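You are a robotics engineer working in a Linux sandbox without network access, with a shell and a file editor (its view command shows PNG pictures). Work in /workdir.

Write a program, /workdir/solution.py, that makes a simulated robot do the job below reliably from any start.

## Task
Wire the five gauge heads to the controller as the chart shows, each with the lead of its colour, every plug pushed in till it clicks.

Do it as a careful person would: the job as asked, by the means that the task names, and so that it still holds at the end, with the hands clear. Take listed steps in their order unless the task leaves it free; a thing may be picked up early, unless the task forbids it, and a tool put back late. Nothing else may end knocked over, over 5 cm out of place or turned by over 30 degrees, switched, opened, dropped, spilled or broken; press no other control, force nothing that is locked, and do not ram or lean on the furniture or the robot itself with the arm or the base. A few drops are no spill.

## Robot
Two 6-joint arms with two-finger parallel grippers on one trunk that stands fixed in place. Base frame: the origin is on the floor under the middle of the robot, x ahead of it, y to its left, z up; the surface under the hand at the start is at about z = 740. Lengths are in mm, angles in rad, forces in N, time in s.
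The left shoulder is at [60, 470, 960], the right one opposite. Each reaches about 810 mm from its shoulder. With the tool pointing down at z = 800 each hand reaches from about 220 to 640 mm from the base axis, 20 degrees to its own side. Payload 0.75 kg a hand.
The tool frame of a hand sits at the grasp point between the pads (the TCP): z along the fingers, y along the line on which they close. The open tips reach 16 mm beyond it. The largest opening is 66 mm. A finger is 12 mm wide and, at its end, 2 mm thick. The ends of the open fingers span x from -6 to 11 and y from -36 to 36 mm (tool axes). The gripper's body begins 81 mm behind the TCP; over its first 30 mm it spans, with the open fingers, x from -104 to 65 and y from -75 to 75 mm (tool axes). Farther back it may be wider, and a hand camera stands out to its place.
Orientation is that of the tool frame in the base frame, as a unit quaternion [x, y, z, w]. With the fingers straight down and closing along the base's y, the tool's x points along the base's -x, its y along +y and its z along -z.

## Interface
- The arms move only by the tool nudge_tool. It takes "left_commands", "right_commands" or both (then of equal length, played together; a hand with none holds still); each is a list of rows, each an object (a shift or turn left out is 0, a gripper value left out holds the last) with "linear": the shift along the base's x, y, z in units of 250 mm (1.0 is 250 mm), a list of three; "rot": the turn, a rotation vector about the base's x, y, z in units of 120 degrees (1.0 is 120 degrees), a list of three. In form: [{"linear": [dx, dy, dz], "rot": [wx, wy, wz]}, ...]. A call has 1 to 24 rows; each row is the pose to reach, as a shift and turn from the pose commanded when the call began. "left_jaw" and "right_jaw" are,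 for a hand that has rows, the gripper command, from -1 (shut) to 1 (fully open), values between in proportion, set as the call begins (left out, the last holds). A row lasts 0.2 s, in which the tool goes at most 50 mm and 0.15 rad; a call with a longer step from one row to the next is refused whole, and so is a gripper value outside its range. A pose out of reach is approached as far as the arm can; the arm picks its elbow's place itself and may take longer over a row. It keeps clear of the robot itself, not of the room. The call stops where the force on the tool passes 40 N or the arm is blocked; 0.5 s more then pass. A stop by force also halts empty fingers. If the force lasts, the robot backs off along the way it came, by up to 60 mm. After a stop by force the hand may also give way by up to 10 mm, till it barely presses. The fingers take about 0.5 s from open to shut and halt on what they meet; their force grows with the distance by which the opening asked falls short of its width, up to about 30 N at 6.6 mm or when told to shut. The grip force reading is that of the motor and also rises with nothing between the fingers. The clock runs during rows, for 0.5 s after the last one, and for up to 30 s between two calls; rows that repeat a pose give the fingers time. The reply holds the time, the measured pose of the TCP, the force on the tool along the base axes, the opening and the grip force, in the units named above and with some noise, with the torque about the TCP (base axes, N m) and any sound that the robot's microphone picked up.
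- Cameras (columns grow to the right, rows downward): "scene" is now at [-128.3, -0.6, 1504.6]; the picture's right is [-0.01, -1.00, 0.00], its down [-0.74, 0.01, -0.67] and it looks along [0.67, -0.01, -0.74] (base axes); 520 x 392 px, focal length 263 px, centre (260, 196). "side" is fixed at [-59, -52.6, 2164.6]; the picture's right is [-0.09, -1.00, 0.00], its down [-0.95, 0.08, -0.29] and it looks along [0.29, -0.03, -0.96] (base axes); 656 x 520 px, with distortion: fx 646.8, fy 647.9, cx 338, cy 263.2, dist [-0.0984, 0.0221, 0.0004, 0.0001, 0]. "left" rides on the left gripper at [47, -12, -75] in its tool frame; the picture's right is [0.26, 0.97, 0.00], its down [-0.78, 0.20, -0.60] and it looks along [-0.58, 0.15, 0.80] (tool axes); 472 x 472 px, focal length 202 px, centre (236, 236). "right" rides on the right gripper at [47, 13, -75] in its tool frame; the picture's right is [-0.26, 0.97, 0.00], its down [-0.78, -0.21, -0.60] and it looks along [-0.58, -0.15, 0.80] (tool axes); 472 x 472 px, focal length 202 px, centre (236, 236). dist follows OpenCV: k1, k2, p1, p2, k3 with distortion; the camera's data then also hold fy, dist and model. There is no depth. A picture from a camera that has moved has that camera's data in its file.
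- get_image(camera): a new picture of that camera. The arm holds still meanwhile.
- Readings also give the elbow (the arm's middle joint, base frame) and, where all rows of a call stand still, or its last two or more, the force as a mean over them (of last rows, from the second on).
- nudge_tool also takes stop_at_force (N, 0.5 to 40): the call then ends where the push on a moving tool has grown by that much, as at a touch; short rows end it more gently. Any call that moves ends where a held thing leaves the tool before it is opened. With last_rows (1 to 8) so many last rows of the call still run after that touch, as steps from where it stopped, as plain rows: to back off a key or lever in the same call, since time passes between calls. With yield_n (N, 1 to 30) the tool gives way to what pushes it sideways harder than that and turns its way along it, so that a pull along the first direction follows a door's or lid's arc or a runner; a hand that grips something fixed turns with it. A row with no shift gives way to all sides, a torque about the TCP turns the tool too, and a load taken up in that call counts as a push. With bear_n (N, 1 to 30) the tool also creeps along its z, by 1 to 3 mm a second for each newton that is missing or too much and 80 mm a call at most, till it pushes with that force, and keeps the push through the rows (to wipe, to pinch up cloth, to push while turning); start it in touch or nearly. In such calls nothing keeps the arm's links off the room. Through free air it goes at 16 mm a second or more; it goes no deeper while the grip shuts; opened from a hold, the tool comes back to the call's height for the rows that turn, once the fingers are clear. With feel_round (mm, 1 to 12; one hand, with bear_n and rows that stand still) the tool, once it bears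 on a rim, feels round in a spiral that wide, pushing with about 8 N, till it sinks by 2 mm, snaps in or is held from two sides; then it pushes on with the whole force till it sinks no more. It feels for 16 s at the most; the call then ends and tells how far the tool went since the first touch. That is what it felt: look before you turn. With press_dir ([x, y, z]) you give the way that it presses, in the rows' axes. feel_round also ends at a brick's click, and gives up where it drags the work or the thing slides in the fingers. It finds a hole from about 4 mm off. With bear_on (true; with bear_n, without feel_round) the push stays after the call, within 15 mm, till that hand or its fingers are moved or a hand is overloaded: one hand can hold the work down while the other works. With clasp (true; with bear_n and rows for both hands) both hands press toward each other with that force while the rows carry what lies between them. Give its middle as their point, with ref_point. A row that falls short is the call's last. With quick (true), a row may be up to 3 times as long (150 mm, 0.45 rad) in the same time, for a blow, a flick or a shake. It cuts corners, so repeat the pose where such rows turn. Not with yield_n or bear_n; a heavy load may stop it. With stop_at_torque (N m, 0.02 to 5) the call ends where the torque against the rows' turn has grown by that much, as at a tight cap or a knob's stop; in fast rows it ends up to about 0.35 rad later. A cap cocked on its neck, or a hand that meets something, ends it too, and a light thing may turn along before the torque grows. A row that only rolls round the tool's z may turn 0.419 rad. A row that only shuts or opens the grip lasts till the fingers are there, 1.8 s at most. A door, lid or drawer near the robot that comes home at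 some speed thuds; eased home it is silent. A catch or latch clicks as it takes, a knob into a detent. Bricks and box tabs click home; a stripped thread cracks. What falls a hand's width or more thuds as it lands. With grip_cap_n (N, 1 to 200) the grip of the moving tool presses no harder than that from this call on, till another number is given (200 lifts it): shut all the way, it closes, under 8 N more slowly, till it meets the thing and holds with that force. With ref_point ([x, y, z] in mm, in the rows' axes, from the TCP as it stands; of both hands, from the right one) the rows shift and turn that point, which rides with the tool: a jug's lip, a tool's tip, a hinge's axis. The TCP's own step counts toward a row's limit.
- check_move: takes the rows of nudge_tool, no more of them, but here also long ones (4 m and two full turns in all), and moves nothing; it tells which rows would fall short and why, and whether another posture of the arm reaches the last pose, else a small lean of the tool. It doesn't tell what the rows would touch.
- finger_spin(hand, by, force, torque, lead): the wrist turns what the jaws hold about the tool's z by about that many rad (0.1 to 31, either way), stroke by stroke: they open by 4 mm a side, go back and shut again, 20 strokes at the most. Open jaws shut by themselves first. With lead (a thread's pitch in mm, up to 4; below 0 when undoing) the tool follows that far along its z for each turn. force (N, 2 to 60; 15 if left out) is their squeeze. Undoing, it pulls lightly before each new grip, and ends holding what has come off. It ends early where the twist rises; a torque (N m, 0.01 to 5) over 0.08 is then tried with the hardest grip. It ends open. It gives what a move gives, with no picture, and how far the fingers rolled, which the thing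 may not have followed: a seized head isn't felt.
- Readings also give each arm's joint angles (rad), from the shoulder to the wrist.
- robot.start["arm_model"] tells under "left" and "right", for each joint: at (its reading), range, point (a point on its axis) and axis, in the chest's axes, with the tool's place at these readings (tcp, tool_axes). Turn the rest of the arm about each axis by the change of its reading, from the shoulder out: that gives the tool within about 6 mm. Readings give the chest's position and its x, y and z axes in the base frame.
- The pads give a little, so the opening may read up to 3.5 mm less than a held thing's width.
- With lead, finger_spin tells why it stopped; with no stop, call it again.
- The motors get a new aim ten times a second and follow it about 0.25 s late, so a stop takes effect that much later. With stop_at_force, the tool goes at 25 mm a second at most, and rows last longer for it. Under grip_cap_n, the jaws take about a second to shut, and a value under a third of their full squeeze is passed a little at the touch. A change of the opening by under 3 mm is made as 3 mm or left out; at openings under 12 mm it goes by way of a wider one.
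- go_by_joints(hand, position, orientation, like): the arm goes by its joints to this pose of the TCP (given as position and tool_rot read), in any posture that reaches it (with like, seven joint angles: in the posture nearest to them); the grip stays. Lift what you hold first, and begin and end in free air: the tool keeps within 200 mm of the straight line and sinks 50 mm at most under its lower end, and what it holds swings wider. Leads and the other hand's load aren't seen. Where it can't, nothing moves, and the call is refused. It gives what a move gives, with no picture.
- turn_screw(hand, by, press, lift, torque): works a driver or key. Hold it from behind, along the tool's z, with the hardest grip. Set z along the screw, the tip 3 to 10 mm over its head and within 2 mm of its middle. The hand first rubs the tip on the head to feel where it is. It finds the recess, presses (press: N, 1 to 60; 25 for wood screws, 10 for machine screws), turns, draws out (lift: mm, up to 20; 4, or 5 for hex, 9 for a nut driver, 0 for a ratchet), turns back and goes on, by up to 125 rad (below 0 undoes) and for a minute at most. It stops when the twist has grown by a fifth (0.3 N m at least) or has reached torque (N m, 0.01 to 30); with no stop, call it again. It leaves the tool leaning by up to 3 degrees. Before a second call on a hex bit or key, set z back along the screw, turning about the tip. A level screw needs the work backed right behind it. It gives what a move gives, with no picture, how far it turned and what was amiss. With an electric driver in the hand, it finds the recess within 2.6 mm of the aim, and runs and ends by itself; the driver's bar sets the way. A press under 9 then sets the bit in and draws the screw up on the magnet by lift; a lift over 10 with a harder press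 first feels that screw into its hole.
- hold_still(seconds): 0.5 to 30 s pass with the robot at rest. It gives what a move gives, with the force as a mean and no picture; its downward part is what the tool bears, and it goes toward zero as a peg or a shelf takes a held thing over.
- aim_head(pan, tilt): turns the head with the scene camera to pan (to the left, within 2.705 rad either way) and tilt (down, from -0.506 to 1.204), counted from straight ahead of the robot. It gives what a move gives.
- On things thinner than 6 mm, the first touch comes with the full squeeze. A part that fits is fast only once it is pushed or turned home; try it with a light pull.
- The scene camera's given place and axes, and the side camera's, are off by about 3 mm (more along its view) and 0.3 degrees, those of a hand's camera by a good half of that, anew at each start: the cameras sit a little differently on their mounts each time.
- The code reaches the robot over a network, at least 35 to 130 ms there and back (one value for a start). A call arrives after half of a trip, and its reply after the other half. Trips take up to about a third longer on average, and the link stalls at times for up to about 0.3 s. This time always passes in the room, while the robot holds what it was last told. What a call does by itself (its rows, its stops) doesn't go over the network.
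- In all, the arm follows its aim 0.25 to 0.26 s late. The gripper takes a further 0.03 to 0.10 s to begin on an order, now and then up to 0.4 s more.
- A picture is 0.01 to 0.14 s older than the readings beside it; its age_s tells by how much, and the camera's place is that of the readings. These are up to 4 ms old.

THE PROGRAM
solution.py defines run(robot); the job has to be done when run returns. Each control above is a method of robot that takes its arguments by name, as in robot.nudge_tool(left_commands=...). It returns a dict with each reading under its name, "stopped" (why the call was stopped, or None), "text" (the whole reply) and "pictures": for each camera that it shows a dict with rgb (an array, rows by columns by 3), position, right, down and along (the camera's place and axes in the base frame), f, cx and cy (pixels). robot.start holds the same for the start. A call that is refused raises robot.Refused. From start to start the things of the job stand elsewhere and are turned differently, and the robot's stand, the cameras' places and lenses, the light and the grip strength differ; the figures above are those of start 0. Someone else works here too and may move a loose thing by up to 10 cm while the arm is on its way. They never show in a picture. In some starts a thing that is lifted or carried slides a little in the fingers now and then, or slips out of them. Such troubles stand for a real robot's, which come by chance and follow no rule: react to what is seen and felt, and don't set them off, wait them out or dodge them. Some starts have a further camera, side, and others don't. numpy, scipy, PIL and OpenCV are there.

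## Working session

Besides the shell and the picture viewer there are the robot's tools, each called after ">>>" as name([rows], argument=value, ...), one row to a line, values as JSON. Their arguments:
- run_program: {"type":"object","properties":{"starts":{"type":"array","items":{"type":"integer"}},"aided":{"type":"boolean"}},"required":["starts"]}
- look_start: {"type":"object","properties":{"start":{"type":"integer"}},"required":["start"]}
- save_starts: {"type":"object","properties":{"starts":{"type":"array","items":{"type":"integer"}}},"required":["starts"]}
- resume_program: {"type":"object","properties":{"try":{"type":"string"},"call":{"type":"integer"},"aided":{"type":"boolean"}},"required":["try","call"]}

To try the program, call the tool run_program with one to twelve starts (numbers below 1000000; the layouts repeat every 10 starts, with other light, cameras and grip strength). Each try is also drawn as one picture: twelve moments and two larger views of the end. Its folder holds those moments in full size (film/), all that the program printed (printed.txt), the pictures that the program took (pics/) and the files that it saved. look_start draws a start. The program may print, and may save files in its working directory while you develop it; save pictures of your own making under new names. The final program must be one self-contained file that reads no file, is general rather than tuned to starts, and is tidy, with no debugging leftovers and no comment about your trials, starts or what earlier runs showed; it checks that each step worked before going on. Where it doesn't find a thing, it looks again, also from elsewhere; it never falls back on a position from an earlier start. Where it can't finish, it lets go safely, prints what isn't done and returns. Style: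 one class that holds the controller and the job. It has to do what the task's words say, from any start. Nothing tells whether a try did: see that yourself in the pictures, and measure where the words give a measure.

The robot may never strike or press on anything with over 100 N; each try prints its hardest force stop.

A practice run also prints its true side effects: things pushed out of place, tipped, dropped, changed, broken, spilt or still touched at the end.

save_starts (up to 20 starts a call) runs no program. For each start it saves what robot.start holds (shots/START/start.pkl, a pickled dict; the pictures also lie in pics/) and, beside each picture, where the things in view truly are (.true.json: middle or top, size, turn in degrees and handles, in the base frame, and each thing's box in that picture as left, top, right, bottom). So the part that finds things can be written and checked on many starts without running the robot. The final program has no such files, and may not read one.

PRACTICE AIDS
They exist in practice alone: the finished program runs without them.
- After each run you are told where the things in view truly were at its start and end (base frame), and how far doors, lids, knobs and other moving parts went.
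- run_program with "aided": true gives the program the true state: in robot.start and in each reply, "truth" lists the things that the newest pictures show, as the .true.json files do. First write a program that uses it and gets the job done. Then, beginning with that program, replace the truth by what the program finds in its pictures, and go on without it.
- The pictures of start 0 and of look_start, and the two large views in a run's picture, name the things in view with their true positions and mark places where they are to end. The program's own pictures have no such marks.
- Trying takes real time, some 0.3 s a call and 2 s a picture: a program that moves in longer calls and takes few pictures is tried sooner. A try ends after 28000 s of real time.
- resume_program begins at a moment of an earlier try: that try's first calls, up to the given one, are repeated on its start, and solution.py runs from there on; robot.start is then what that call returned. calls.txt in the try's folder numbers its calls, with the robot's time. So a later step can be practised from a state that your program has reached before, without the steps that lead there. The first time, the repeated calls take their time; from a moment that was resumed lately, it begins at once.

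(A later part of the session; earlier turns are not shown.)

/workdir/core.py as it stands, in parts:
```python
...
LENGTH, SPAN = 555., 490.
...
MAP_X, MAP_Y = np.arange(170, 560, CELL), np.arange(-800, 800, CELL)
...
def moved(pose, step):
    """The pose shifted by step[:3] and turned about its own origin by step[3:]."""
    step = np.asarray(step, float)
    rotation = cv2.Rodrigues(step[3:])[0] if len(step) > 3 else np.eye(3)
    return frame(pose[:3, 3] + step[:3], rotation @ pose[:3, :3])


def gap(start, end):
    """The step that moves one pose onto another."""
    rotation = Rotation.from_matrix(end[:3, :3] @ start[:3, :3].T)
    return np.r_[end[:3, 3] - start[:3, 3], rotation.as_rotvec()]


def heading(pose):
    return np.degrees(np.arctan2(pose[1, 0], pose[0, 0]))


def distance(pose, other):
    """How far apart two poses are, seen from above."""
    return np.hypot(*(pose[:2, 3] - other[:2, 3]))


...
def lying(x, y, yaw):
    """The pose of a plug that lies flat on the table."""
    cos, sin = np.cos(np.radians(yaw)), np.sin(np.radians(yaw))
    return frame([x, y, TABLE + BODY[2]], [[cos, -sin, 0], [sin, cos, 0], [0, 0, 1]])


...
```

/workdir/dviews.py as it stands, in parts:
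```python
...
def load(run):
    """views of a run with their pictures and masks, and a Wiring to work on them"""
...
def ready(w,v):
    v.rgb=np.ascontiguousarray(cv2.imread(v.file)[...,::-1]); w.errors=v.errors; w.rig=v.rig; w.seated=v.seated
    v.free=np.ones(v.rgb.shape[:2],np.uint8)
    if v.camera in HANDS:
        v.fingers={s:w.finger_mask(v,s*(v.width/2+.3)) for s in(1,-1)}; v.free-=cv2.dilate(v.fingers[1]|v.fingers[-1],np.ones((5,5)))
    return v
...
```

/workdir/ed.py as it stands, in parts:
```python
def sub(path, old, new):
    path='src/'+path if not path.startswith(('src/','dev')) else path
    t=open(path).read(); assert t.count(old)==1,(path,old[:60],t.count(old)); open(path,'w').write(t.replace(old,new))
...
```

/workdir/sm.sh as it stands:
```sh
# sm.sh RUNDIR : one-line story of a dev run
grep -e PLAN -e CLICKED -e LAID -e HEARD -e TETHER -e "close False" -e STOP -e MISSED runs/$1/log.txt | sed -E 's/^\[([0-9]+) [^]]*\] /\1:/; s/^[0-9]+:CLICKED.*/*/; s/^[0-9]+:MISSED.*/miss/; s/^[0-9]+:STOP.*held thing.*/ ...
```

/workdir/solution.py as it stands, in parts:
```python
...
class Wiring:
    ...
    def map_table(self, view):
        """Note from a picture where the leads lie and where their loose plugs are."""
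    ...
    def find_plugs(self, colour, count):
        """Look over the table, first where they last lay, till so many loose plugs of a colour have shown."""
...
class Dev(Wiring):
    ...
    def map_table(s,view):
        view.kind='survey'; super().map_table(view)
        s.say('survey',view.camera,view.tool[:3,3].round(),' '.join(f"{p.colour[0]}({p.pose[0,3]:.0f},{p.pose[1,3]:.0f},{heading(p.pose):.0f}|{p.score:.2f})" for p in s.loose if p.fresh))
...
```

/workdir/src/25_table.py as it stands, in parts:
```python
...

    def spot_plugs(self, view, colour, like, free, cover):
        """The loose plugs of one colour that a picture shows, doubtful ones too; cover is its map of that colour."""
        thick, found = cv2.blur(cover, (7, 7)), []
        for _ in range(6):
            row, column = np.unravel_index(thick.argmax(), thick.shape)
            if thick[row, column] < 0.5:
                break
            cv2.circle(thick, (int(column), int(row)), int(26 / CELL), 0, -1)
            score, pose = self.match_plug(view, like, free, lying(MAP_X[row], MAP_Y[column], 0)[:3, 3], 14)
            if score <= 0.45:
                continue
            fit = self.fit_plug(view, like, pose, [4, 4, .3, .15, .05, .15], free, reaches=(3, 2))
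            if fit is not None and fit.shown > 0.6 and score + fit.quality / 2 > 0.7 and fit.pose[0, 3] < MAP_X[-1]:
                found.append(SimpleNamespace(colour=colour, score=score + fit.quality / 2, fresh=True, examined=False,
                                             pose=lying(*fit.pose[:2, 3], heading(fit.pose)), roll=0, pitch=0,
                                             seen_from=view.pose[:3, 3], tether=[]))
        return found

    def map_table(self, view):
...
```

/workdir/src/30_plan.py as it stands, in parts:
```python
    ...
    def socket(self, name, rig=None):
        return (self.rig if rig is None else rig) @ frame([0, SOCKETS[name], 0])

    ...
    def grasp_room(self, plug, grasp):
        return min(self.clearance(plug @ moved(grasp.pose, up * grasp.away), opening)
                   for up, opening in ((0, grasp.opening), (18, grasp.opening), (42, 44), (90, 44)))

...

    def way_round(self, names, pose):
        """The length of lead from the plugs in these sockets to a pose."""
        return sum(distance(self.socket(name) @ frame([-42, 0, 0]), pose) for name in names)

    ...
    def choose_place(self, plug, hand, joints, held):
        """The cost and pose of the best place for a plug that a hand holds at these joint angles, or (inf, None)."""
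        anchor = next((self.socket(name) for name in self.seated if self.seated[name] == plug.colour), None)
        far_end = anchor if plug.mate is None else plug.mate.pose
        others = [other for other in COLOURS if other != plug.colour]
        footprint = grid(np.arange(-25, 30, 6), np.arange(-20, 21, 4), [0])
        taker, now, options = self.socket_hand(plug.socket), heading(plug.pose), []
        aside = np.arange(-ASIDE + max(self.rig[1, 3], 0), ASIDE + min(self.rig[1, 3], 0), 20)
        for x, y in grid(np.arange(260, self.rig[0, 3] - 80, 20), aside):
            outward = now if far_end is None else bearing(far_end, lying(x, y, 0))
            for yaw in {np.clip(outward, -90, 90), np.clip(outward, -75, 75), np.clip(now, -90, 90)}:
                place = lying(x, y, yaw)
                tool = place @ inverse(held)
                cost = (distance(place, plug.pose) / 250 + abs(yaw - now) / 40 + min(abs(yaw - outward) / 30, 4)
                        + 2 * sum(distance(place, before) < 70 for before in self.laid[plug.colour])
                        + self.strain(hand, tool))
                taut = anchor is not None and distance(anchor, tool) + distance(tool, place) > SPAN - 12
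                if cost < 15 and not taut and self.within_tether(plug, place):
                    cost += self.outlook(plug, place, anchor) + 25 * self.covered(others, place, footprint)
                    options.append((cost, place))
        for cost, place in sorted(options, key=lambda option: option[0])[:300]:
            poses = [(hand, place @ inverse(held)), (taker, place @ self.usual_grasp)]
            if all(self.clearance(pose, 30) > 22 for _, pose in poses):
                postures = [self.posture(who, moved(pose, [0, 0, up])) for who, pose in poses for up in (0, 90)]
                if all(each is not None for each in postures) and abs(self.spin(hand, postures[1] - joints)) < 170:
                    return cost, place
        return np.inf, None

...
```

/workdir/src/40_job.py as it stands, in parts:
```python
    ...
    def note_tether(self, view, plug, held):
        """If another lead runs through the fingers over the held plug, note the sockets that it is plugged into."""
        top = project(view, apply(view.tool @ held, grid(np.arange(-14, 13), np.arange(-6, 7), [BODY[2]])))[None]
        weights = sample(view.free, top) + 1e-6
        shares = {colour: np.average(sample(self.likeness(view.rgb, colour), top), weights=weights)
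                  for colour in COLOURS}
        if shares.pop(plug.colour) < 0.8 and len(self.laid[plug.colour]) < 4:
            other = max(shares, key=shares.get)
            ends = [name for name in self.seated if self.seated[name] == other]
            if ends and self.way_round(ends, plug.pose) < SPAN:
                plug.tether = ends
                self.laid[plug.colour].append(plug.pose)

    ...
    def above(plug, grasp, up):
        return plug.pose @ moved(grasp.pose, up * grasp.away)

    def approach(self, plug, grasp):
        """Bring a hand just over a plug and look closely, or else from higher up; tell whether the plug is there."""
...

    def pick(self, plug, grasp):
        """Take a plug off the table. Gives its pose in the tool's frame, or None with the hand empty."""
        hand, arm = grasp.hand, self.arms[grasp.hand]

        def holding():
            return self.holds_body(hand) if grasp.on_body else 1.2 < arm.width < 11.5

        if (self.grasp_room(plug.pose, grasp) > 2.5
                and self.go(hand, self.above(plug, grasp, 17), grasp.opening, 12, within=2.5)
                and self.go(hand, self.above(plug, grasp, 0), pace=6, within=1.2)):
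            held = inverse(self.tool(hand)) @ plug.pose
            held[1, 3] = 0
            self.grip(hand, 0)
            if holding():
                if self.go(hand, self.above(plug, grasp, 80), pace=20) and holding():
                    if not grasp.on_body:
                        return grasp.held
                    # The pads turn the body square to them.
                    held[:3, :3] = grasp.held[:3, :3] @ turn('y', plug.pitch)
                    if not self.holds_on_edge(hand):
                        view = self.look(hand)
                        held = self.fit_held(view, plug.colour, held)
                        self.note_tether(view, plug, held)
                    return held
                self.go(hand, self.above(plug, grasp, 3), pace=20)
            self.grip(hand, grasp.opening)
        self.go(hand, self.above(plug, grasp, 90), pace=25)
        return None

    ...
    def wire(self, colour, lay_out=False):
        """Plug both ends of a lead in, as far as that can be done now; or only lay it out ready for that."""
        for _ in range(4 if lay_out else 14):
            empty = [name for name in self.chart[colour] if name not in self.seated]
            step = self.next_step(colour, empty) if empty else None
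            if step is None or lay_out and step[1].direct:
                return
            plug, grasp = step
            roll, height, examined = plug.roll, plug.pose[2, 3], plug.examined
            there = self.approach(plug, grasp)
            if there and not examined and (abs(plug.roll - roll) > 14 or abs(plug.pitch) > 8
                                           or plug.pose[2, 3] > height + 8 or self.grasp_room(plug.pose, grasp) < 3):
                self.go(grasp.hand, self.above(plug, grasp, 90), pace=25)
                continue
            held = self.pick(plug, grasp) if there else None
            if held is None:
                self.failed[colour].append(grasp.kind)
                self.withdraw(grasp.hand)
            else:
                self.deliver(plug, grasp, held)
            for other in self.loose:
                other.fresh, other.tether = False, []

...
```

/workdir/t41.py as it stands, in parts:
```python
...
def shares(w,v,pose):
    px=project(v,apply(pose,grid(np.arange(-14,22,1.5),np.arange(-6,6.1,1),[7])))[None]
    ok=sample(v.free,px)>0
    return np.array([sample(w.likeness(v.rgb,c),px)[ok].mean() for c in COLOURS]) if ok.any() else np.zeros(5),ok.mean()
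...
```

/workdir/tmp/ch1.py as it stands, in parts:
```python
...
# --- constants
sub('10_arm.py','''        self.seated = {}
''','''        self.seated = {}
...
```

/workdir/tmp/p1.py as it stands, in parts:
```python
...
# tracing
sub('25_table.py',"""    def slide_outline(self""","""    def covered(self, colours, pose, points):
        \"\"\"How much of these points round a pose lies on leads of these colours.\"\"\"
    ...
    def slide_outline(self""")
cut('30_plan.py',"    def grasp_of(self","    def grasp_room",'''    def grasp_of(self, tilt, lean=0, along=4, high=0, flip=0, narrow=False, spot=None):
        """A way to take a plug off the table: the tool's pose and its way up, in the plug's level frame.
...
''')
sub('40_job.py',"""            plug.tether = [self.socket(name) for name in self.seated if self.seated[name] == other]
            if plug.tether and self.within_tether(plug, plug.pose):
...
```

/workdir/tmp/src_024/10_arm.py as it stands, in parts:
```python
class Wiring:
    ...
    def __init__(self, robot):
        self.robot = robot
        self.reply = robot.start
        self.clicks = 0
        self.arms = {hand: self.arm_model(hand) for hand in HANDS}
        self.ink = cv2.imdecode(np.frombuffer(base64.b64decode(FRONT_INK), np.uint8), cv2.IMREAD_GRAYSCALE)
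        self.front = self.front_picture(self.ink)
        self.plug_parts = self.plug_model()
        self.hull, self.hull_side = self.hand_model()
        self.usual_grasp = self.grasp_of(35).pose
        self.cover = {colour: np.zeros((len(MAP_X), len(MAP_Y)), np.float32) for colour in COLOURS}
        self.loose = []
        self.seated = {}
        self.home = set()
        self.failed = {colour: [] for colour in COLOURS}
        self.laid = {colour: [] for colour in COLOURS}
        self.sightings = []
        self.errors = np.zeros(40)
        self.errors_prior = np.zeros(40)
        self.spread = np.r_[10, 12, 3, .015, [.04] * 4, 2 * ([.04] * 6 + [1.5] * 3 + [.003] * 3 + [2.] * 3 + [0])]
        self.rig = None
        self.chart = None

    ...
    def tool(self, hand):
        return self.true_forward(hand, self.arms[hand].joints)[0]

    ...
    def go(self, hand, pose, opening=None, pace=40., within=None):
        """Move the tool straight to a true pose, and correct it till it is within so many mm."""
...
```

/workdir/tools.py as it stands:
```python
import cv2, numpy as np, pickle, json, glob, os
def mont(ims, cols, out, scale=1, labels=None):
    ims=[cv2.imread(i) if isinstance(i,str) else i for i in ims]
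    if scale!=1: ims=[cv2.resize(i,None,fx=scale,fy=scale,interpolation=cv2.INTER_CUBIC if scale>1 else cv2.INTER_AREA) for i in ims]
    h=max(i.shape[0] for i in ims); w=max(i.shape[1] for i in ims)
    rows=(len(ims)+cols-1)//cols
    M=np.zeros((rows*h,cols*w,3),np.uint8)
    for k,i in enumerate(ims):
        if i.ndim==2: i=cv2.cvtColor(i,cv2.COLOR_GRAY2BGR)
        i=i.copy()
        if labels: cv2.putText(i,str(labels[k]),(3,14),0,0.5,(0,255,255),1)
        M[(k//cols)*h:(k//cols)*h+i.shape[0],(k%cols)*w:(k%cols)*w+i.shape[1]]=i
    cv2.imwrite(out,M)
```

```bash
cd /workdir; cat vw.py lsv.py t23.py; python - <<'E'
import json,glob,numpy as np
ys=[]
for i in range(10):
    P={}
    for f in glob.glob(f'shots/{i}/pics/*.true.json'):
        for t in json.load(open(f))['things']:
            if 'plug' in t['name']: P[(t['name'][0],*t['centre'][:2])]=1
    print(i,sorted(P))
E
```

```text
import sys
from dviews import *
# vw.py RUN cols scale n... : whole pictures (hand pictures turned upright; scene cropped)
w,V=load(sys.argv[1]); cols=int(sys.argv[2]); sc=float(sys.argv[3]); sel=sys.argv[4:]; ims=[];lab=[]
for v in V:
    if str(v.n) in sel or ('scene' in sel and v.camera=='scene'):
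        im=cv2.imread(v.file)
        im=cv2.resize(im[150:308,90:420],None,fx=2,fy=2,interpolation=cv2.INTER_CUBIC) if v.camera=='scene' else im[::-1,::-1].copy()
        ims.append(im); lab.append(f'{v.n} {v.camera[0]}')
mont(ims,cols,'tmp/a.png',sc,lab)
import sys
from dviews import *
w,V=load(sys.argv[1]); a,b=int(sys.argv[2]),int(sys.argv[3])
print(' '.join(f"{v.n}:{v.camera[0]}:{getattr(v,'kind','')[:2]}" for v in V if a<=v.n<=b))
from dviews import *
import sys,time
np.set_printoptions(precision=2,suppress=True,linewidth=200)
runs=sys.argv[1:] or ['012_start2','012_start3','012_start6','012_start9']
TP=[];FP=[];FN=[]; t0=time.time(); n=0
for run in runs:
    w,V=load(run)
    for v in V:
        if getattr(v,'kind','')!='survey': continue
        ready(w,v); w.loose=[]; w.map_table(v); n+=1
        T=[(c,p,t) for c,p,t in tplugs(v) if p[2,3]<785]; free=w.open_table(v); used=set()
        for pl in w.loose:
            m=[(np.linalg.norm(p[:2,3]-pl.pose[:2,3]),i) for i,(c,p,t) in enumerate(T) if c==pl.colour]
            if m and min(m)[0]<14:
                i=min(m)[1]; used.add(i); dh=(heading(pl.pose)-heading(T[i][1])+180)%360-180
                TP.append((min(m)[0],abs(dh),*pl.raw))
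                if abs(dh)>12 or pl.score<.85: print('weak',run,v.n,pl.colour,pl.pose[:2,3].round(),'dh %.0f'%dh,np.array(pl.raw),T[i][2]['tilt'])
            else: FP.append(pl); print('FP',run,v.n,pl.colour,pl.pose[:2,3].round(),np.array(pl.raw))
        for i,(c,p,t) in enumerate(T):
            px=project(v,apply(p,grid([-34,-20,0,20,35],[-12,0,12],[0])))
            if i not in used and sample(free,px[None])[0].all() and np.linalg.norm(p[:3,3]-v.pose[:3,3])<415: FN.append(1); print('FN',run,v.n,c,p[:3,3].round(),px.mean(0).round())
TP=np.array(TP); print(len(TP),len(FP),len(FN),'pct',np.percentile(TP,[1,10,50,90,99],axis=0),(time.time()-t0)/n)
0 [('b', 224.0, 132.0), ('b', 254.0, -420.0), ('g', 452.0, 257.0), ('g', 456.0, -295.0), ('r', 351.0, 44.0), ('r', 448.0, -501.0), ('w', 287.0, 299.0), ('w', 288.0, -254.0), ('y', 235.0, -250.0), ('y', 527.0, -442.0)]
1 [('b', 307.0, 98.0), ('b', 332.0, -449.0), ('g', 357.0, -280.0), ('g', 411.0, 262.0), ('r', 350.0, 118.0), ('r', 434.0, -427.0), ('w', 216.0, 334.0), ('w', 310.0, -207.0), ('y', 445.0, 131.0), ('y', 535.0, -415.0)]
2 [('b', 205.0, 178.0), ('b', 245.0, -374.0), ('g', 352.0, 257.0), ('g', 370.0, -293.0), ('r', 343.0, 139.0), ('r', 351.0, -411.0), ('w', 289.0, 141.0), ('w', 291.0, -412.0), ('y', 429.0, 158.0), ('y', 475.0, -393.0)]
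3 [('b', 245.0, 90.0), ('b', 276.0, -462.0), ('g', 326.0, 188.0), ('g', 393.0, -361.0), ('r', 436.0, -550.0), ('r', 492.0, 0.0), ('w', 290.0, -317.0), ('w', 405.0, 217.0), ('y', 416.0, -439.0), ('y', 456.0, 112.0)]
4 [('b', 231.0, -395.0), ('b', 282.0, 145.0), ('g', 408.0, 305.0), ('g', 474.0, -244.0), ('r', 331.0, -256.0), ('r', 345.0, 297.0), ('w', 245.0, 305.0), ('w', 265.0, -239.0), ('y', 367.0, -406.0), ('y', 395.0, 144.0)]
5 [('b', 263.0, 187.0), ('b', 290.0, -362.0), ('g', 396.0, -253.0), ('g', 414.0, 298.0), ('r', 357.0, 175.0), ('r', 374.0, -378.0), ('w', 266.0, -267.0), ('w', 346.0, 270.0), ('y', 467.0, 321.0), ('y', 490.0, -231.0)]
6 [('b', 222.0, 223.0), ('b', 253.0, -328.0), ('g', 407.0, -302.0), ('g', 496.0, 235.0), ('r', 337.0, 389.0), ('r', 350.0, -164.0), ('w', 214.0, -266.0), ('w', 264.0, 272.0), ('y', 437.0, 177.0), ('y', 486.0, -374.0)]
7 [('b', 253.0, -240.0), ('b', 361.0, 298.0), ('g', 405.0, -289.0), ('g', 441.0, 261.0), ('r', 308.0, 135.0), ('r', 359.0, -416.0), ('w', 271.0, 254.0), ('w', 320.0, -283.0), ('y', 392.0, 139.0), ('y', 530.0, -396.0)]
8 [('b', 254.0, -351.0), ('b', 306.0, 194.0), ('g', 354.0, 332.0), ('g', 356.0, -222.0), ('r', 336.0, -326.0), ('r', 470.0, 206.0), ('w', 267.0, 218.0), ('w', 291.0, -325.0), ('y', 420.0, 325.0), ('y', 426.0, -224.0)]
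9 [('b', 207.0, 321.0), ('b', 225.0, -232.0), ('g', 357.0, 350.0), ('g', 369.0, -202.0), ('r', 338.0, -116.0), ('r', 345.0, 437.0), ('w', 230.0, 420.0), ('w', 288.0, -130.0), ('y', 451.0, 378.0), ('y', 487.0, -173.0)]
```

```bash
cd /workdir; python lsv.py 030_start141 580 700; sed -n 266,302p runs/030_start141/log.txt | cut -c1-220 | grep -v survey; python vw.py 030_start141 3 1 588 598 607 623 642 683
```

```text
582:r:su 585:l:su 588:l:su 593:r:cl 607:l:su 610:l:su 614:r:su 617:l:su 620:r:su 623:l:su 626:l:su 629:r:su 632:r:su 635:r:su 639:l:su 642:l:su 645:l:su 649:r:su 653:l:su 656:l:su 659:l:su 662:l:su 665:l:su 668:l:su 671:r:su 675:l:su 679:l:cl 682:l:cl 686:l:su 689:l:su 692:l:su 695:r:su 698:r:su
[588 t748 r2402]   option CH3 [265. 106. 747.] 99 roll 0 right direct tilt 35 lean 0 along 4 high 3 flip 0 open 23 cost 4.1
[588 t748 r2402]   option CH3 [265. 106. 747.] 99 roll 0 left move tilt 21 lean 0 along 10 high 0 flip 0 open 28 cost 3.6
[588 t748 r2402]   option CH3 [265. 106. 747.] 99 roll 0 right move tilt 21 lean 0 along 10 high 0 flip 0 open 28 cost 3.6
[588 t748 r2402] PLAN white CH3 (265,106,99 r0) right direct tilt 35 lean 0 along 4 high 3 flip 0 open 23 cost 4.1
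[593 t761 r2432] close True q0.77 [267.2  95.3 746.8] [103.7  -0.9   0.6] truth [(array([266.6,  94.5, 747. ]), 104.0, 90, [740.0, 754.0])]
[600 t770 r2487] grip right 0 -> 2.9 at [268.7  95.2 772.3] F [-0.3, 0.6, 20.7]
[601 t771 r2499] grip right 23 -> 22.9 at [270.3  91.2 763.3] F [-2.0, -3.3, 16.6]
[675 t880 r2728]   option CH3 [228. 664. 747.] -104 roll 0 left move tilt 10 lean -14 along 4 high 0 flip 0 open 25 cost 3.9
[675 t880 r2729]   place [280. -80. 747.] [-90.   0.   0.] cost 20.5 0.8s
[675 t880 r2729] PLAN white CH3 (228,664,-104 r0) left move tilt 10 lean -14 along 4 high 0 flip 0 open 25 cost 3.9
[679 t889 r2736] close False None truth [(array([265.5,  92.4, 749. ]), 101.0, 90, [740.0, 758.0])]
[682 t891 r2740] close False None truth [(array([265.5,  92.4, 749. ]), 101.0, 90, [740.0, 758.0])]
```

View /workdir/tmp/a.png

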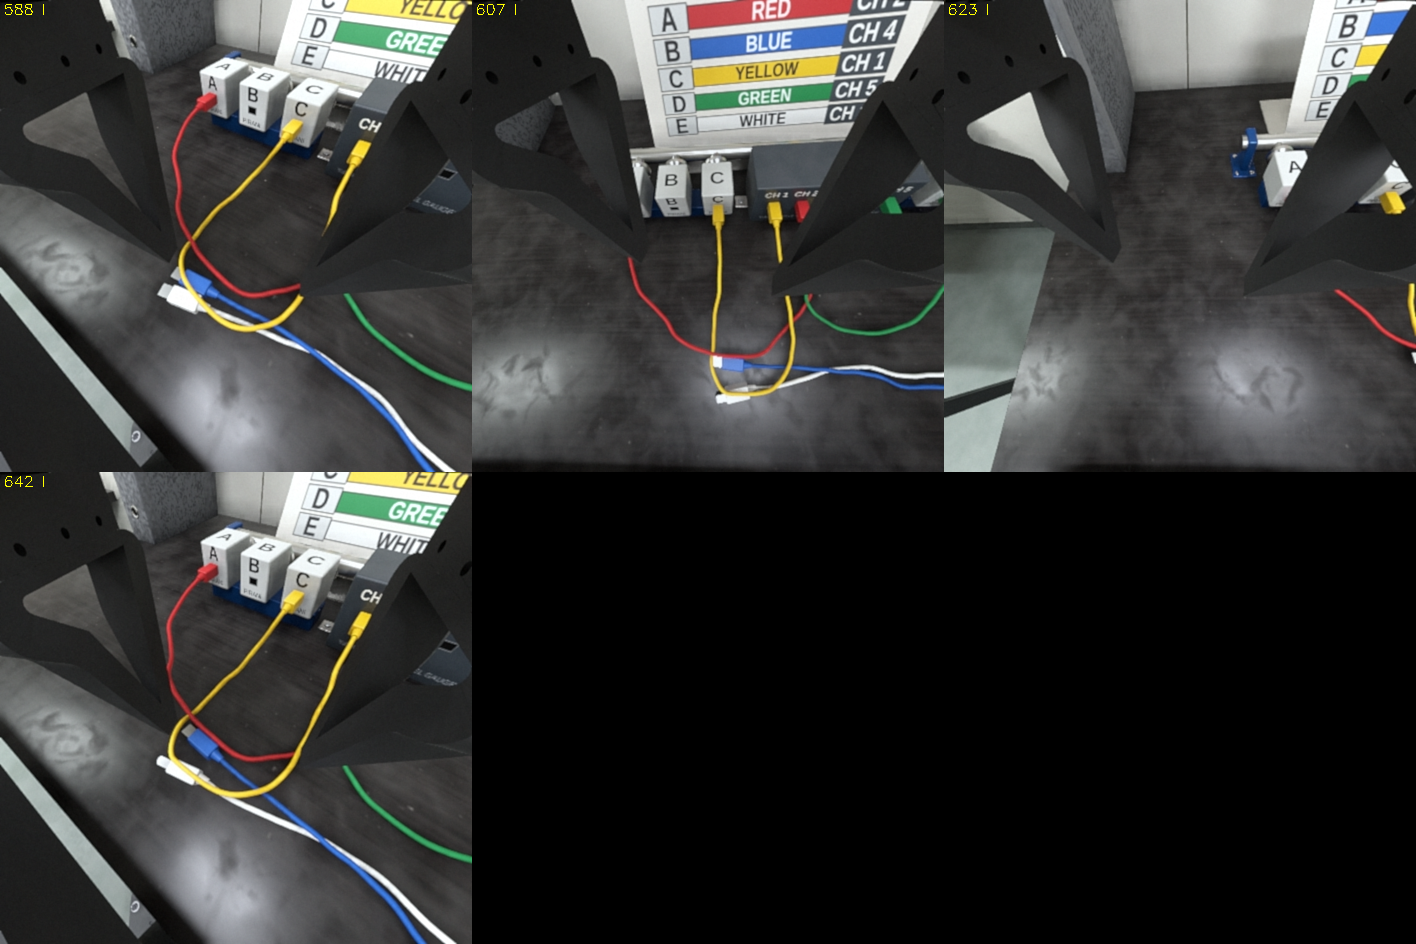

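```bash
cd /workdir; bash sm.sh 030_start147; awk -F'[][ ]' '$2>=200 && $2<=400' runs/030_start147/log.txt | grep -v -e option -e "  place" | cut -c1-190 | head -70; python lsv.py 030_start147 200 400
```

```text
78:bB(353,299,80)d 78:wE(319,-277,-92)d 78:rA(304,135,106)d 78:gD(404,-282,-94)m >(280,-620) 100:gCH5(421,-95,75)d 109:yC(387,130,93)m >(280,360) 150:yCH1(418,-168,-68)d 151:gCH5(424,-91,71)d * 193:gD(277,-639,-96)d * 365:yCH1(471,-258,-72)d l21 a-3 notseen 373:yCH1(451,-216,-66)d l14 a-3 miss miss S S * 482:yC(288,298,112)d * 536:rA(303,137,101)d * 590:rCH2(352,-271,-84)d * 642:wE(389,-258,-58)d * 687:wCH3(269,114,100)d * 737:bB(352,297,79)d * 782:bCH4(274,-247,-116)d * 
[200 t272 r779] grip right 0 -> 14.9 at [ 277.5 -632.7  759.8] F [-7.0, 3.6, 7.1]
[203 t275 r793] held q0.87 tip [-0.1  1.  -0. ] tilt 25.7 yaxis [-0.01  1.   -0.01] w 14.9
[207 t281 r827] rig right n 4 jump [ 0.15  0.3  -0.07] [ 0.01 -0.    0.  ] misfit 0.8 loc-glob [-0.11 -0.25  0.07]
[207 t281 r828] held q0.89 tip [ 3.2  0.3 -2.4] tilt 29.4 yaxis [-0.04  1.   -0.03] w 14.9
[210 t284 r834] rig NOT seen right
[210 t284 r834] held q0.93 tip [ 2.9  0.1 -2.2] tilt 28.9 yaxis [-0.02  1.   -0.03] w 14.9
[231 t301 r904] CLICKED [0.  0.5] -8.2 -6.0 | -1.7(0.9,0.5) -0.2(0.5,-0.0) -0.1(0.6,-0.0) 0.1(0.4,-0.1) 2.9 4.2 4.9 5.8 6.1 7.0 7.5 8.1 10.8! 10.9 10.5
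[232 t302 r908] grip right 27 -> 26.7 at [ 495.1 -274.7  805.8] F [-1.6, -0.8, 1.5]
[234 t305 r913] SEATED 2 CH5 D
[239 t310 r925] survey left [376. 408. 974.] r(304,138,104|1.14) b(353,299,80|1.25) w(250,616,-82|0.83) w(264,257,83|1.09) w(280,313,97|0.76)
[242 t314 r936] survey right [ 457. -116.  932.] r(304,138,104|1.14) b(353,299,80|1.25) w(250,616,-82|0.83) w(264,257,83|1.09) w(280,313,97|0.76) y(457,-230,-70|0.80)
[245 t318 r946] survey right [ 459. -401.  934.] r(304,138,104|1.14) b(353,299,80|1.25) w(250,616,-82|0.83) w(264,257,83|1.09) w(280,313,97|0.76) y(457,-230,-70|0.80) y(458,-176,-65|0.98)
[248 t323 r955] survey left [459. 116. 933.] r(304,138,104|1.14) b(353,299,80|1.25) w(250,616,-82|0.83) w(264,257,83|1.09) w(280,313,97|0.76) y(457,-230,-70|0.80) y(458,-176,-65|0.98)
[252 t329 r969] survey right [ 380. -113.  984.] b(353,299,80|1.25) w(250,616,-82|0.83) w(264,257,83|1.09) w(280,313,97|0.76) y(458,-176,-65|0.98) r(305,136,104|1.25) b(252,-235,-87|1.23) y(
[255 t335 r979] survey right [ 374. -412.  976.] b(353,299,80|1.25) w(250,616,-82|0.83) w(264,257,83|1.09) w(280,313,97|0.76) y(458,-176,-65|0.98) r(305,136,104|1.25) b(252,-235,-87|1.23) y(
[258 t338 r983] survey left [461. 401. 936.] b(353,299,80|1.25) w(250,616,-82|0.83) w(264,257,83|1.09) w(280,313,97|0.76) y(458,-176,-65|0.98) r(305,136,104|1.25) b(252,-235,-87|1.23) y(459,
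[261 t342 r993] survey left [378. 113. 983.] w(250,616,-82|0.83) w(280,313,97|0.76) y(458,-176,-65|0.98) r(305,136,104|1.25) b(252,-235,-87|1.23) y(459,-215,-67|0.94) w(315,-277,-95|1.36) r(
[265 t349 r1008] survey right [ 401. -599.  975.] w(250,616,-82|0.83) w(280,313,97|0.76) y(458,-176,-65|0.98) r(305,136,104|1.25) b(252,-235,-87|1.23) y(459,-215,-67|0.94) w(315,-277,-95|1.3
[268 t352 r1016] survey left [401. 600. 974.] w(250,616,-82|0.83) w(280,313,97|0.76) y(458,-176,-65|0.98) r(305,136,104|1.25) b(252,-235,-87|1.23) y(459,-215,-67|0.94) w(315,-277,-95|1.36) r
[271 t357 r1029] survey right [ 416. -203.  863.] w(250,616,-82|0.83) w(280,313,97|0.76) y(458,-176,-65|0.98) r(305,136,104|1.25) b(252,-235,-87|1.23) y(459,-215,-67|0.94) w(315,-277,-95|1.3
[274 t361 r1040] survey right [420. -49. 863.] w(250,616,-82|0.83) w(280,313,97|0.76) y(458,-176,-65|0.98) r(305,136,104|1.25) b(252,-235,-87|1.23) y(459,-215,-67|0.94) w(315,-277,-95|1.36) 
[277 t366 r1049] survey right [ 420. -352.  867.] w(250,616,-82|0.83) w(280,313,97|0.76) y(458,-176,-65|0.98) r(305,136,104|1.25) b(252,-235,-87|1.23) y(459,-215,-67|0.94) w(315,-277,-95|1.3
[280 t370 r1060] survey right [ 373. -198.  865.] w(250,616,-82|0.83) w(280,313,97|0.76) y(458,-176,-65|0.98) r(305,136,104|1.25) b(252,-235,-87|1.23) y(459,-215,-67|0.94) w(315,-277,-95|1.3
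[283 t374 r1070] survey right [369. -51. 865.] w(250,616,-82|0.83) w(280,313,97|0.76) y(458,-176,-65|0.98) r(305,136,104|1.25) b(252,-235,-87|1.23) y(459,-215,-67|0.94) w(315,-277,-95|1.36) 
[287 t383 r1089] survey left [421.  50. 866.] w(250,616,-82|0.83) w(280,313,97|0.76) y(458,-176,-65|0.98) r(305,136,104|1.25) b(252,-235,-87|1.23) y(459,-215,-67|0.94) w(315,-277,-95|1.36) b
[291 t389 r1103] survey right [ 367. -350.  865.] w(250,616,-82|0.83) w(280,313,97|0.76) y(458,-176,-65|0.98) r(305,136,104|1.25) y(459,-215,-67|0.94) w(315,-277,-95|1.36) b(353,299,80|1.30)
[294 t394 r1115] survey right [ 419. -502.  868.] w(250,616,-82|0.83) w(280,313,97|0.76) y(458,-176,-65|0.98) r(305,136,104|1.25) y(459,-215,-67|0.94) w(315,-277,-95|1.36) b(353,299,80|1.30)
[297 t398 r1124] survey left [368.  51. 863.] w(250,616,-82|0.83) w(280,313,97|0.76) y(458,-176,-65|0.98) r(305,136,104|1.25) y(459,-215,-67|0.94) w(315,-277,-95|1.36) b(353,299,80|1.30) y(2
[301 t405 r1134] survey right [ 376. -502.  865.] w(250,616,-82|0.83) w(280,313,97|0.76) y(458,-176,-65|0.98) r(305,136,104|1.25) y(459,-215,-67|0.94) w(315,-277,-95|1.36) b(353,299,80|1.30)
[304 t409 r1142] survey right [ 293. -197.  866.] w(250,616,-82|0.83) w(280,313,97|0.76) y(458,-176,-65|0.98) r(305,136,104|1.25) y(459,-215,-67|0.94) w(315,-277,-95|1.36) b(353,299,80|1.30)
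[308 t416 r1156] survey left [421. 198. 864.] w(250,616,-82|0.83) w(280,313,97|0.76) y(458,-176,-65|0.98) r(305,136,104|1.25) y(459,-215,-67|0.94) w(315,-277,-95|1.36) y(286,301,99|1.27) w(2
[312 t423 r1172] survey right [291. -50. 865.] w(250,616,-82|0.83) w(280,313,97|0.76) y(458,-176,-65|0.98) r(305,136,104|1.25) y(459,-215,-67|0.94) w(315,-277,-95|1.36) y(286,301,99|1.27) w(
[315 t428 r1186] survey right [ 289. -351.  866.] w(250,616,-82|0.83) w(280,313,97|0.76) y(458,-176,-65|0.98) r(305,136,104|1.25) y(459,-215,-67|0.94) w(315,-277,-95|1.36) y(286,301,99|1.27)
[318 t434 r1199] survey right [ 419. -651.  868.] w(250,616,-82|0.83) w(280,313,97|0.76) y(458,-176,-65|0.98) r(305,136,104|1.25) y(459,-215,-67|0.94) w(315,-277,-95|1.36) y(286,301,99|1.27)
[321 t437 r1207] survey left [371. 351. 867.] w(250,616,-82|0.83) y(458,-176,-65|0.98) r(305,136,104|1.25) y(459,-215,-67|0.94) w(315,-277,-95|1.36) y(286,301,99|1.27) w(265,255,82|1.22) y(4
[324 t441 r1216] survey left [415. 351. 863.] w(250,616,-82|0.83) y(458,-176,-65|0.98) r(305,136,104|1.25) y(459,-215,-67|0.94) w(315,-277,-95|1.36) y(286,301,99|1.27) w(265,255,82|1.22) y(4
[327 t445 r1225] survey left [372. 200. 864.] w(250,616,-82|0.83) y(458,-176,-65|0.98) y(459,-215,-67|0.94) w(315,-277,-95|1.36) y(286,301,99|1.27) w(265,255,82|1.22) y(471,-258,-72|1.00) r(
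[331 t451 r1238] survey right [ 371. -651.  864.] w(250,616,-82|0.83) y(458,-176,-65|0.98) y(459,-215,-67|0.94) w(315,-277,-95|1.36) y(286,301,99|1.27) w(265,255,82|1.22) y(471,-258,-72|1.00
[334 t456 r1248] survey left [291.  49. 865.] w(250,616,-82|0.83) y(458,-176,-65|0.98) y(459,-215,-67|0.94) w(315,-277,-95|1.36) y(286,301,99|1.27) w(265,255,82|1.22) y(471,-258,-72|1.00) r(
[338 t463 r1262] survey right [ 289. -649.  865.] w(250,616,-82|0.83) y(458,-176,-65|0.98) y(459,-215,-67|0.94) w(315,-277,-95|1.36) y(286,301,99|1.27) w(265,255,82|1.22) y(471,-258,-72|1.00
[341 t466 r1268] survey left [367. 500. 863.] w(250,616,-82|0.83) y(458,-176,-65|0.98) y(459,-215,-67|0.94) w(315,-277,-95|1.36) y(286,301,99|1.27) w(265,255,82|1.22) y(471,-258,-72|1.00) r(
[344 t470 r1276] survey left [419. 498. 865.] w(250,616,-82|0.83) y(458,-176,-65|0.98) y(459,-215,-67|0.94) w(315,-277,-95|1.36) y(286,301,99|1.27) w(265,255,82|1.22) y(471,-258,-72|1.00) r(
[347 t473 r1282] survey right [ 289. -500.  866.] w(250,616,-82|0.83) y(458,-176,-65|0.98) y(459,-215,-67|0.94) w(315,-277,-95|1.36) y(286,301,99|1.27) w(265,255,82|1.22) y(471,-258,-72|1.00
[350 t476 r1288] survey left [293. 500. 869.] w(250,616,-82|0.83) y(458,-176,-65|0.98) y(459,-215,-67|0.94) w(315,-277,-95|1.36) y(286,301,99|1.27) w(265,255,82|1.22) y(471,-258,-72|1.00) r(
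[353 t479 r1292] survey left [291. 350. 867.] w(250,616,-82|0.83) y(458,-176,-65|0.98) y(459,-215,-67|0.94) w(315,-277,-95|1.36) y(286,301,99|1.27) y(471,-258,-72|1.00) r(360,-410,-86|1.25) 
[356 t483 r1299] survey left [290. 201. 864.] w(250,616,-82|0.83) y(458,-176,-65|0.98) y(459,-215,-67|0.94) w(315,-277,-95|1.36) y(286,301,99|1.27) y(471,-258,-72|1.00) r(360,-410,-86|1.25) 
[359 t488 r1310] survey left [290. 649. 865.] w(250,616,-82|0.83) y(458,-176,-65|0.98) y(459,-215,-67|0.94) w(315,-277,-95|1.36) y(286,301,99|1.27) y(471,-258,-72|1.00) r(360,-410,-86|1.25) 
[362 t492 r1317] survey left [371. 649. 865.] w(250,616,-82|0.83) y(458,-176,-65|0.98) y(459,-215,-67|0.94) w(315,-277,-95|1.36) y(286,301,99|1.27) y(471,-258,-72|1.00) r(360,-410,-86|1.25) 
[365 t496 r1324] survey left [418. 648. 862.] w(250,616,-82|0.83) y(458,-176,-65|0.98) y(459,-215,-67|0.94) w(315,-277,-95|1.36) y(286,301,99|1.27) y(471,-258,-72|1.00) r(360,-410,-86|1.25) 
[365 t496 r1326] PLAN yellow CH1 (471,-258,-72 r0) right direct tilt 21 lean 21 along -3 high 0 flip 0 open 25 cost 10.9
[369 t502 r1342] close False q0.36 [ 477.4 -245.6  742.5] [-163.1    0.6   88.9] truth [(array([ 453. , -219.6,  786. ]), -67.0, 82, [774.0, 797.0])]
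[372 t507 r1361] close True q0.94 [ 450.7 -215.6  785.6] [-65.7   7.7   7.3] truth [(array([ 453. , -219.6,  786. ]), -67.0, 82, [774.0, 797.0])]
[373 t518 r1379] PLAN yellow CH1 (451,-216,-66 r7) right direct tilt 28 lean 14 along -3 high 0 flip 0 open 25 cost 4.5
[377 t522 r1388] close True q0.96 [ 450.4 -213.9  786.9] [-65.2  11.3   8.2] truth [(array([ 453. , -219.6,  786. ]), -67.0, 82, [774.0, 797.0])]
[380 t526 r1402] grip right 0 -> 14.9 at [ 443.5 -205.1  798. ] F [-10.9, -10.0, 3.5]
[383 t528 r1418] held q0.92 tip [-3.6  0.6 -0.3] tilt 37.4 yaxis [-0.03  1.    0.04] w 14.9
[387 t533 r1442] rig right n 16 jump [-0.02  0.06 -0.02] [-0.02  0.02 -0.  ] misfit 0.3 loc-glob [ 0.03 -0.02  0.01]
[387 t533 r1442] held q0.78 tip [-3.1  0.4 -0.7] tilt 36.4 yaxis [-0.03  1.    0.07] w 14.9
[390 t536 r1449] rig right n 10 jump [-0.23 -0.17 -0.  ] [-0.02  0.03 -0.02] misfit 0.8 loc-glob [0.22 0.2  0.03]
[390 t536 r1449] held q0.93 tip [-2.3  0.3 -1.2] tilt 36.9 yaxis [-0.03  1.    0.08] w 14.9
203:r:he 207:r:he 210:r:he 235:s: 239:l:su 242:r:su 245:r:su 248:l:su 252:r:su 255:r:su 258:l:su 261:l:su 265:r:su 268:l:su 271:r:su 274:r:su 277:r:su 280:r:su 283:r:su 287:l:su 291:r:su 294:r:su 297:l:su 301:r:su 304:r:su 308:l:su 312:r:su 315:r:su 318:r:su 321:l:su 324:l:su 327:l:su 331:r:su 334:l:su 338:r:su 341:l:su 344:l:su 347:r:su 350:l:su 353:l:su 356:l:su 359:l:su 362:l:su 365:l:su 369:r:cl 372:r:cl 377:r:cl 383:r:he 387:r:he 390:r:he
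```

```bash
cd /workdir; rm -rf tmp/src_030; cp -r src tmp/src_030; cat ed.py; python - <<'E'
from ed import *
sub('25_table.py','''    def spot_plugs(self, view, colour, like, free, cover):''','''    def misgiving(self, colour, pose):
        """What speaks against a loose plug at a pose: its lead can't reach there, or close looks found none there."""
        misses = sum(plug.colour == colour and distance(plug.pose, pose) < 40 for plug in self.missed)
        return 0.2 * misses + 0.5 * (self.way_round(self.ends_of(colour), pose) > LENGTH)

    def spot_plugs(self, view, colour, like, free, cover):''')
sub('25_table.py','''            if fit is not None and fit.shown > 0.6 and score + fit.quality / 2 > 0.7 and fit.pose[0, 3] < MAP_X[-1]:
                found.append(SimpleNamespace(colour=colour, score=score + fit.quality / 2, fresh=True, examined=False,
                                             pose=lying(*fit.pose[:2, 3], heading(fit.pose)), roll=0, pitch=0,
                                             seen_from=view.pose[:3, 3], tether=[]))
        return found
''','''            if fit is not None and fit.shown > 0.6 and score + fit.quality / 2 > 0.7 and fit.pose[0, 3] < MAP_X[-1]:
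                found.append(SimpleNamespace(colour=colour, pose=lying(*fit.pose[:2, 3], heading(fit.pose)), roll=0,
                                             pitch=0, score=score + fit.quality / 2 - self.misgiving(colour, fit.pose),
                                             fresh=True, examined=False, seen_from=view.pose[:3, 3], tether=[]))
        return [plug for plug in found if plug.score > 0.3]
''')
sub('30_plan.py','''    def way_round(self, names, pose):''','''    def ends_of(self, colour):
        """The sockets that hold a plug of this lead."""
        return [name for name in self.seated if self.seated[name] == colour]

    def way_round(self, names, pose):''')
sub('30_plan.py','''        anchor = next((self.socket(name) for name in self.seated if self.seated[name] == plug.colour), None)
''','''        anchor = next((self.socket(name) for name in self.ends_of(plug.colour)), None)
''')
sub('40_job.py','''            other = max(shares, key=shares.get)
            ends = [name for name in self.seated if self.seated[name] == other]
''','''            ends = self.ends_of(max(shares, key=shares.get))
''')
sub('10_arm.py','''        self.loose = []
''','''        self.loose = []
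        self.missed = []
''')
sub('40_job.py','''        for _ in range(4 if lay_out else 14):
''','''        self.missed = []
        for _ in range(4 if lay_out else 14):
''')
sub('40_job.py','''            roll, height, examined = plug.roll, plug.pose[2, 3], plug.examined
            there = self.approach(plug, grasp)
            if there and not examined and (abs(plug.roll - roll) > 14 or abs(plug.pitch) > 8
                                           or plug.pose[2, 3] > height + 8 or self.grasp_room(plug.pose, grasp) < 3):
                self.go(grasp.hand, self.above(plug, grasp, 90), pace=25)
                continue
            held = self.pick(plug, grasp) if there else None
''','''            expected = SimpleNamespace(**vars(plug))
            there = self.approach(plug, grasp)
            if not there:
                self.missed.append(expected)
            elif self.lies_otherwise(plug, expected, grasp):
                self.go(grasp.hand, moved(self.tool(grasp.hand), [0, 0, 48]), pace=25)
                continue
            held = self.pick(plug, grasp) if there else None
''')
sub('40_job.py','''    def pick(self, plug, grasp):''','''    def lies_otherwise(self, plug, expected, grasp):
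        """Whether a close look has shown a plug so unlike what was expected that its grasp must be chosen anew."""
        change = gap(expected.pose, plug.pose)
        return abs(change[5]) > 0.6 or not expected.examined and (
            change[2] > 8 or abs(plug.roll - expected.roll) > 14 or abs(plug.pitch) > 8
            or self.grasp_room(plug.pose, grasp) < 3)

    def pick(self, plug, grasp):''')
E
diff -r tmp/src_030 src | head -120
```

```text
def sub(path, old, new):
    path='src/'+path if not path.startswith(('src/','dev')) else path
    t=open(path).read(); assert t.count(old)==1,(path,old[:60],t.count(old)); open(path,'w').write(t.replace(old,new))
def cut(path, start, end, new):
    path='src/'+path if not path.startswith(('src/','dev')) else path
    t=open(path).read(); a=t.index(start); b=t.index(end,a) if end else len(t); open(path,'w').write(t[:a]+new+t[b:])
diff -r tmp/src_030/10_arm.py src/10_arm.py
15a16
>         self.missed = []
diff -r tmp/src_030/25_table.py src/25_table.py
39a40,44
>     def misgiving(self, colour, pose):
>         """What speaks against a loose plug at a pose: its lead can't reach there, or close looks found none there."""
>         misses = sum(plug.colour == colour and distance(plug.pose, pose) < 40 for plug in self.missed)
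>         return 0.2 * misses + 0.5 * (self.way_round(self.ends_of(colour), pose) > LENGTH)
> 
53,56c58,61
<                 found.append(SimpleNamespace(colour=colour, score=score + fit.quality / 2, fresh=True, examined=False,
<                                              pose=lying(*fit.pose[:2, 3], heading(fit.pose)), roll=0, pitch=0,
<                                              seen_from=view.pose[:3, 3], tether=[]))
<         return found
---
>                 found.append(SimpleNamespace(colour=colour, pose=lying(*fit.pose[:2, 3], heading(fit.pose)), roll=0,
>                                              pitch=0, score=score + fit.quality / 2 - self.misgiving(colour, fit.pose),
>                                              fresh=True, examined=False, seen_from=view.pose[:3, 3], tether=[]))
>         return [plug for plug in found if plug.score > 0.3]
diff -r tmp/src_030/30_plan.py src/30_plan.py
159a160,163
>     def ends_of(self, colour):
>         """The sockets that hold a plug of this lead."""
>         return [name for name in self.seated if self.seated[name] == colour]
> 
191c195
<         anchor = next((self.socket(name) for name in self.seated if self.seated[name] == plug.colour), None)
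---
>         anchor = next((self.socket(name) for name in self.ends_of(plug.colour)), None)
diff -r tmp/src_030/40_job.py src/40_job.py
72,73c72
<             other = max(shares, key=shares.get)
<             ends = [name for name in self.seated if self.seated[name] == other]
---
>             ends = self.ends_of(max(shares, key=shares.get))
91a91,97
>     def lies_otherwise(self, plug, expected, grasp):
>         """Whether a close look has shown a plug so unlike what was expected that its grasp must be chosen anew."""
>         change = gap(expected.pose, plug.pose)
>         return abs(change[5]) > 0.6 or not expected.examined and (
>             change[2] > 8 or abs(plug.roll - expected.roll) > 14 or abs(plug.pitch) > 8
>             or self.grasp_room(plug.pose, grasp) < 3)
> 
333a340
>         self.missed = []
340c347
<             roll, height, examined = plug.roll, plug.pose[2, 3], plug.examined
---
>             expected = SimpleNamespace(**vars(plug))
342,344c349,352
<             if there and not examined and (abs(plug.roll - roll) > 14 or abs(plug.pitch) > 8
<                                            or plug.pose[2, 3] > height + 8 or self.grasp_room(plug.pose, grasp) < 3):
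<                 self.go(grasp.hand, self.above(plug, grasp, 90), pace=25)
---
>             if not there:
>                 self.missed.append(expected)
>             elif self.lies_otherwise(plug, expected, grasp):
>                 self.go(grasp.hand, moved(self.tool(grasp.hand), [0, 0, 48]), pace=25)
```

```bash
cd /workdir; python - <<'E'
from ed import *
sub('40_job.py','''                self.go(grasp.hand, moved(self.tool(grasp.hand), [0, 0, 48]), pace=25)
''','''                self.go(grasp.hand, self.above(expected, grasp, 90), pace=25)
''')
E
python build.py; awk 'length>120' solution.py; python -m pyflakes solution.py 2>&1 | head; cat dviews.py | head -50; cat t36.py | head -40
```

```text
python3.13: No module named pyflakes
from tools import *
from core import *
import core
def load(run):
    """views of a run with their pictures and masks, and a Wiring to work on them"""
    D=pickle.load(open(f'runs/{run}/dump.pkl','rb'))
    class R: pass
    r=R(); r.start=pickle.load(open('shots/0/start.pkl','rb')); w=Wiring(r); w.arms=D['arms']; w.errors=D['errors']; w.rig=D['rig']
    FS=[f for f in sorted(glob.glob(f'runs/{run}/pics/*.png'),key=lambda f:int(os.path.basename(f).split('_')[0])) if '/000_' not in f]
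    FS=FS[-len(D['views']):] if len(FS)>=len(D['views']) else FS
    for v,f in zip(D['views'],FS): v.file=f; v.run=run
    return w,[v for v in D['views'] if hasattr(v,'file')]
def ready(w,v):
    v.rgb=np.ascontiguousarray(cv2.imread(v.file)[...,::-1]); w.errors=v.errors; w.rig=v.rig; w.seated=v.seated
    v.free=np.ones(v.rgb.shape[:2],np.uint8)
    if v.camera in HANDS:
        v.fingers={s:w.finger_mask(v,s*(v.width/2+.3)) for s in(1,-1)}; v.free-=cv2.dilate(v.fingers[1]|v.fingers[-1],np.ones((5,5)))
    return v
def tplugs(v,col=None):
    return [(t['name'].split()[0],frame(np.array(t['centre'],float),turn('z',t['yaw']+90))@frame([-2.6,0,0]),t) for t in v.truth or [] if 'plug' in t['name'] and (col is None or t['name'].startswith(col))]
from tools import *
from core import *
import time,sys
np.set_printoptions(precision=2,suppress=True,linewidth=200)
class R: pass
RY=[-110,-58,-60,-160,-58,-58,-12,-111,-58,42]
chart = {'red': ('A', 'CH2'), 'blue': ('B', 'CH4'), 'yellow': ('C', 'CH1'), 'green': ('D', 'CH5'), 'white': ('E', 'CH3')}
def P(p): return f"({p[0,3]:.0f},{p[1,3]:.0f},{heading(p):.0f})"
for s in map(int,sys.argv[1:]):
    r=R(); r.start=pickle.load(open(f'shots/{s}/start.pkl','rb')); w=Wiring(r); w.rig=frame([516,RY[s],795])
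    T={}
    for c in('side','scene','left','right'):
        t=json.load(open(f'shots/{s}/pics/000_{c}.true.json')); t=t if isinstance(t,list) else t.get('things',t.get('truth'))
        for a in t:
            if 'plug' in a['name']: T[a['name'].split()[0],tuple(a['centre'])]=a['yaw']
    if s==0:
        for h in HANDS: print([int(w.posture(h,w.lookout(h,p),.1) is not None) for p in LOOKOUTS+SPARE_LOOKOUTS])
    w.loose=[SimpleNamespace(colour=k,pose=frame([c[0],c[1],747],turn('z',y+90))@frame([-2.6,0,0]),roll=0,pitch=0,fresh=True,score=1.2,tether=[]) for (k,c),y in T.items()]
    w.look_over=lambda *a:None
    for col in COLOURS:
        out=f'L{s} {col[0]}:'; t=time.time()
        for k in range(6):
            empty=[n for n in chart[col] if n not in w.seated]
            if not empty: break
            st=w.next_step(col,empty)
            if st is None: out+=' NONE'; break
            p,g=st; out+=f" | {P(p.pose)} {g.hand[0]} t{g.tilt} l{g.lean} a{g.kind[0]}{'F' if g.flip else ''} c{g.cost:.0f}"
            if g.direct:
                w.seated[p.socket]=col; w.forget([p]); out+=f' >{p.socket}'
                if p.mate: out+=' d%.0f'%distance(p.mate.pose,w.socket(p.socket)); p.mate.pose=trailed(p.mate.pose,w.socket(p.socket),SPAN)
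            else:
                c,pl=w.choose_place(p,g.hand,g.joints,g.held); out+=f' MOVE{P(pl)} {c:.1f}'; p.pose=pl; w.laid[col].append(pl)
                if p.mate: p.mate.pose=trailed(p.mate.pose,pl,LENGTH)
        print(out,'%.0fs'%(time.time()-t),flush=True)
```

```bash
cd /workdir; cat > t45.py <<'E'
from dviews import *
w,V=load('030_start141')
for v in V:
    if getattr(v,'kind','')=='survey' and 605<v.n<676:
        ready(w,v); w.map_table(v)
print([(p.pose[:2,3].round().tolist(),round(float(p.score),2)) for p in w.loose if p.colour=='white'])
w.look_over=lambda *a:None
print([(p.pose[:2,3].round().tolist(),round(float(p.score),2)) for p in w.find_plugs('white',1)])
E
python t45.py; cat > unused.py <<'E'
import ast,re,collections
src=open('solution.py').read(); t=ast.parse(src)
names=collections.Counter(re.findall(r'[A-Za-z_]\w*',src))
defs=[n.name for n in ast.walk(t) if isinstance(n,(ast.FunctionDef,ast.ClassDef))]+[x.id for n in ast.walk(t) if isinstance(n,ast.Name) and isinstance(n.ctx,ast.Store) for x in [n]]+[n.attr for n in ast.walk(t) if isinstance(n,ast.Attribute) and isinstance(n.ctx,ast.Store)]
print('used once:',[d for d in set(defs) if names[d]<2])
for f in ast.walk(t):
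    if isinstance(f,ast.FunctionDef):
        st={n.id for n in ast.walk(f) if isinstance(n,ast.Name) and isinstance(n.ctx,ast.Store)}|{a.arg for a in f.args.args}
        ld={n.id for n in ast.walk(f) if isinstance(n,ast.Name) and isinstance(n.ctx,ast.Load)}
        u=st-ld-{'_'}
        if u: print(f.name,u)
E
python unused.py
```

```text
[([557.0, -671.0], 0.7), ([250.0, 664.0], 0.4), ([266.0, 98.0], 0.92), ([468.0, 667.0], 0.47), ([228.0, 664.0], 0.57)]
[([266.0, 98.0], 1.01)]
used once: ['__init__']
swing {'self'}
lookout {'self'}
```

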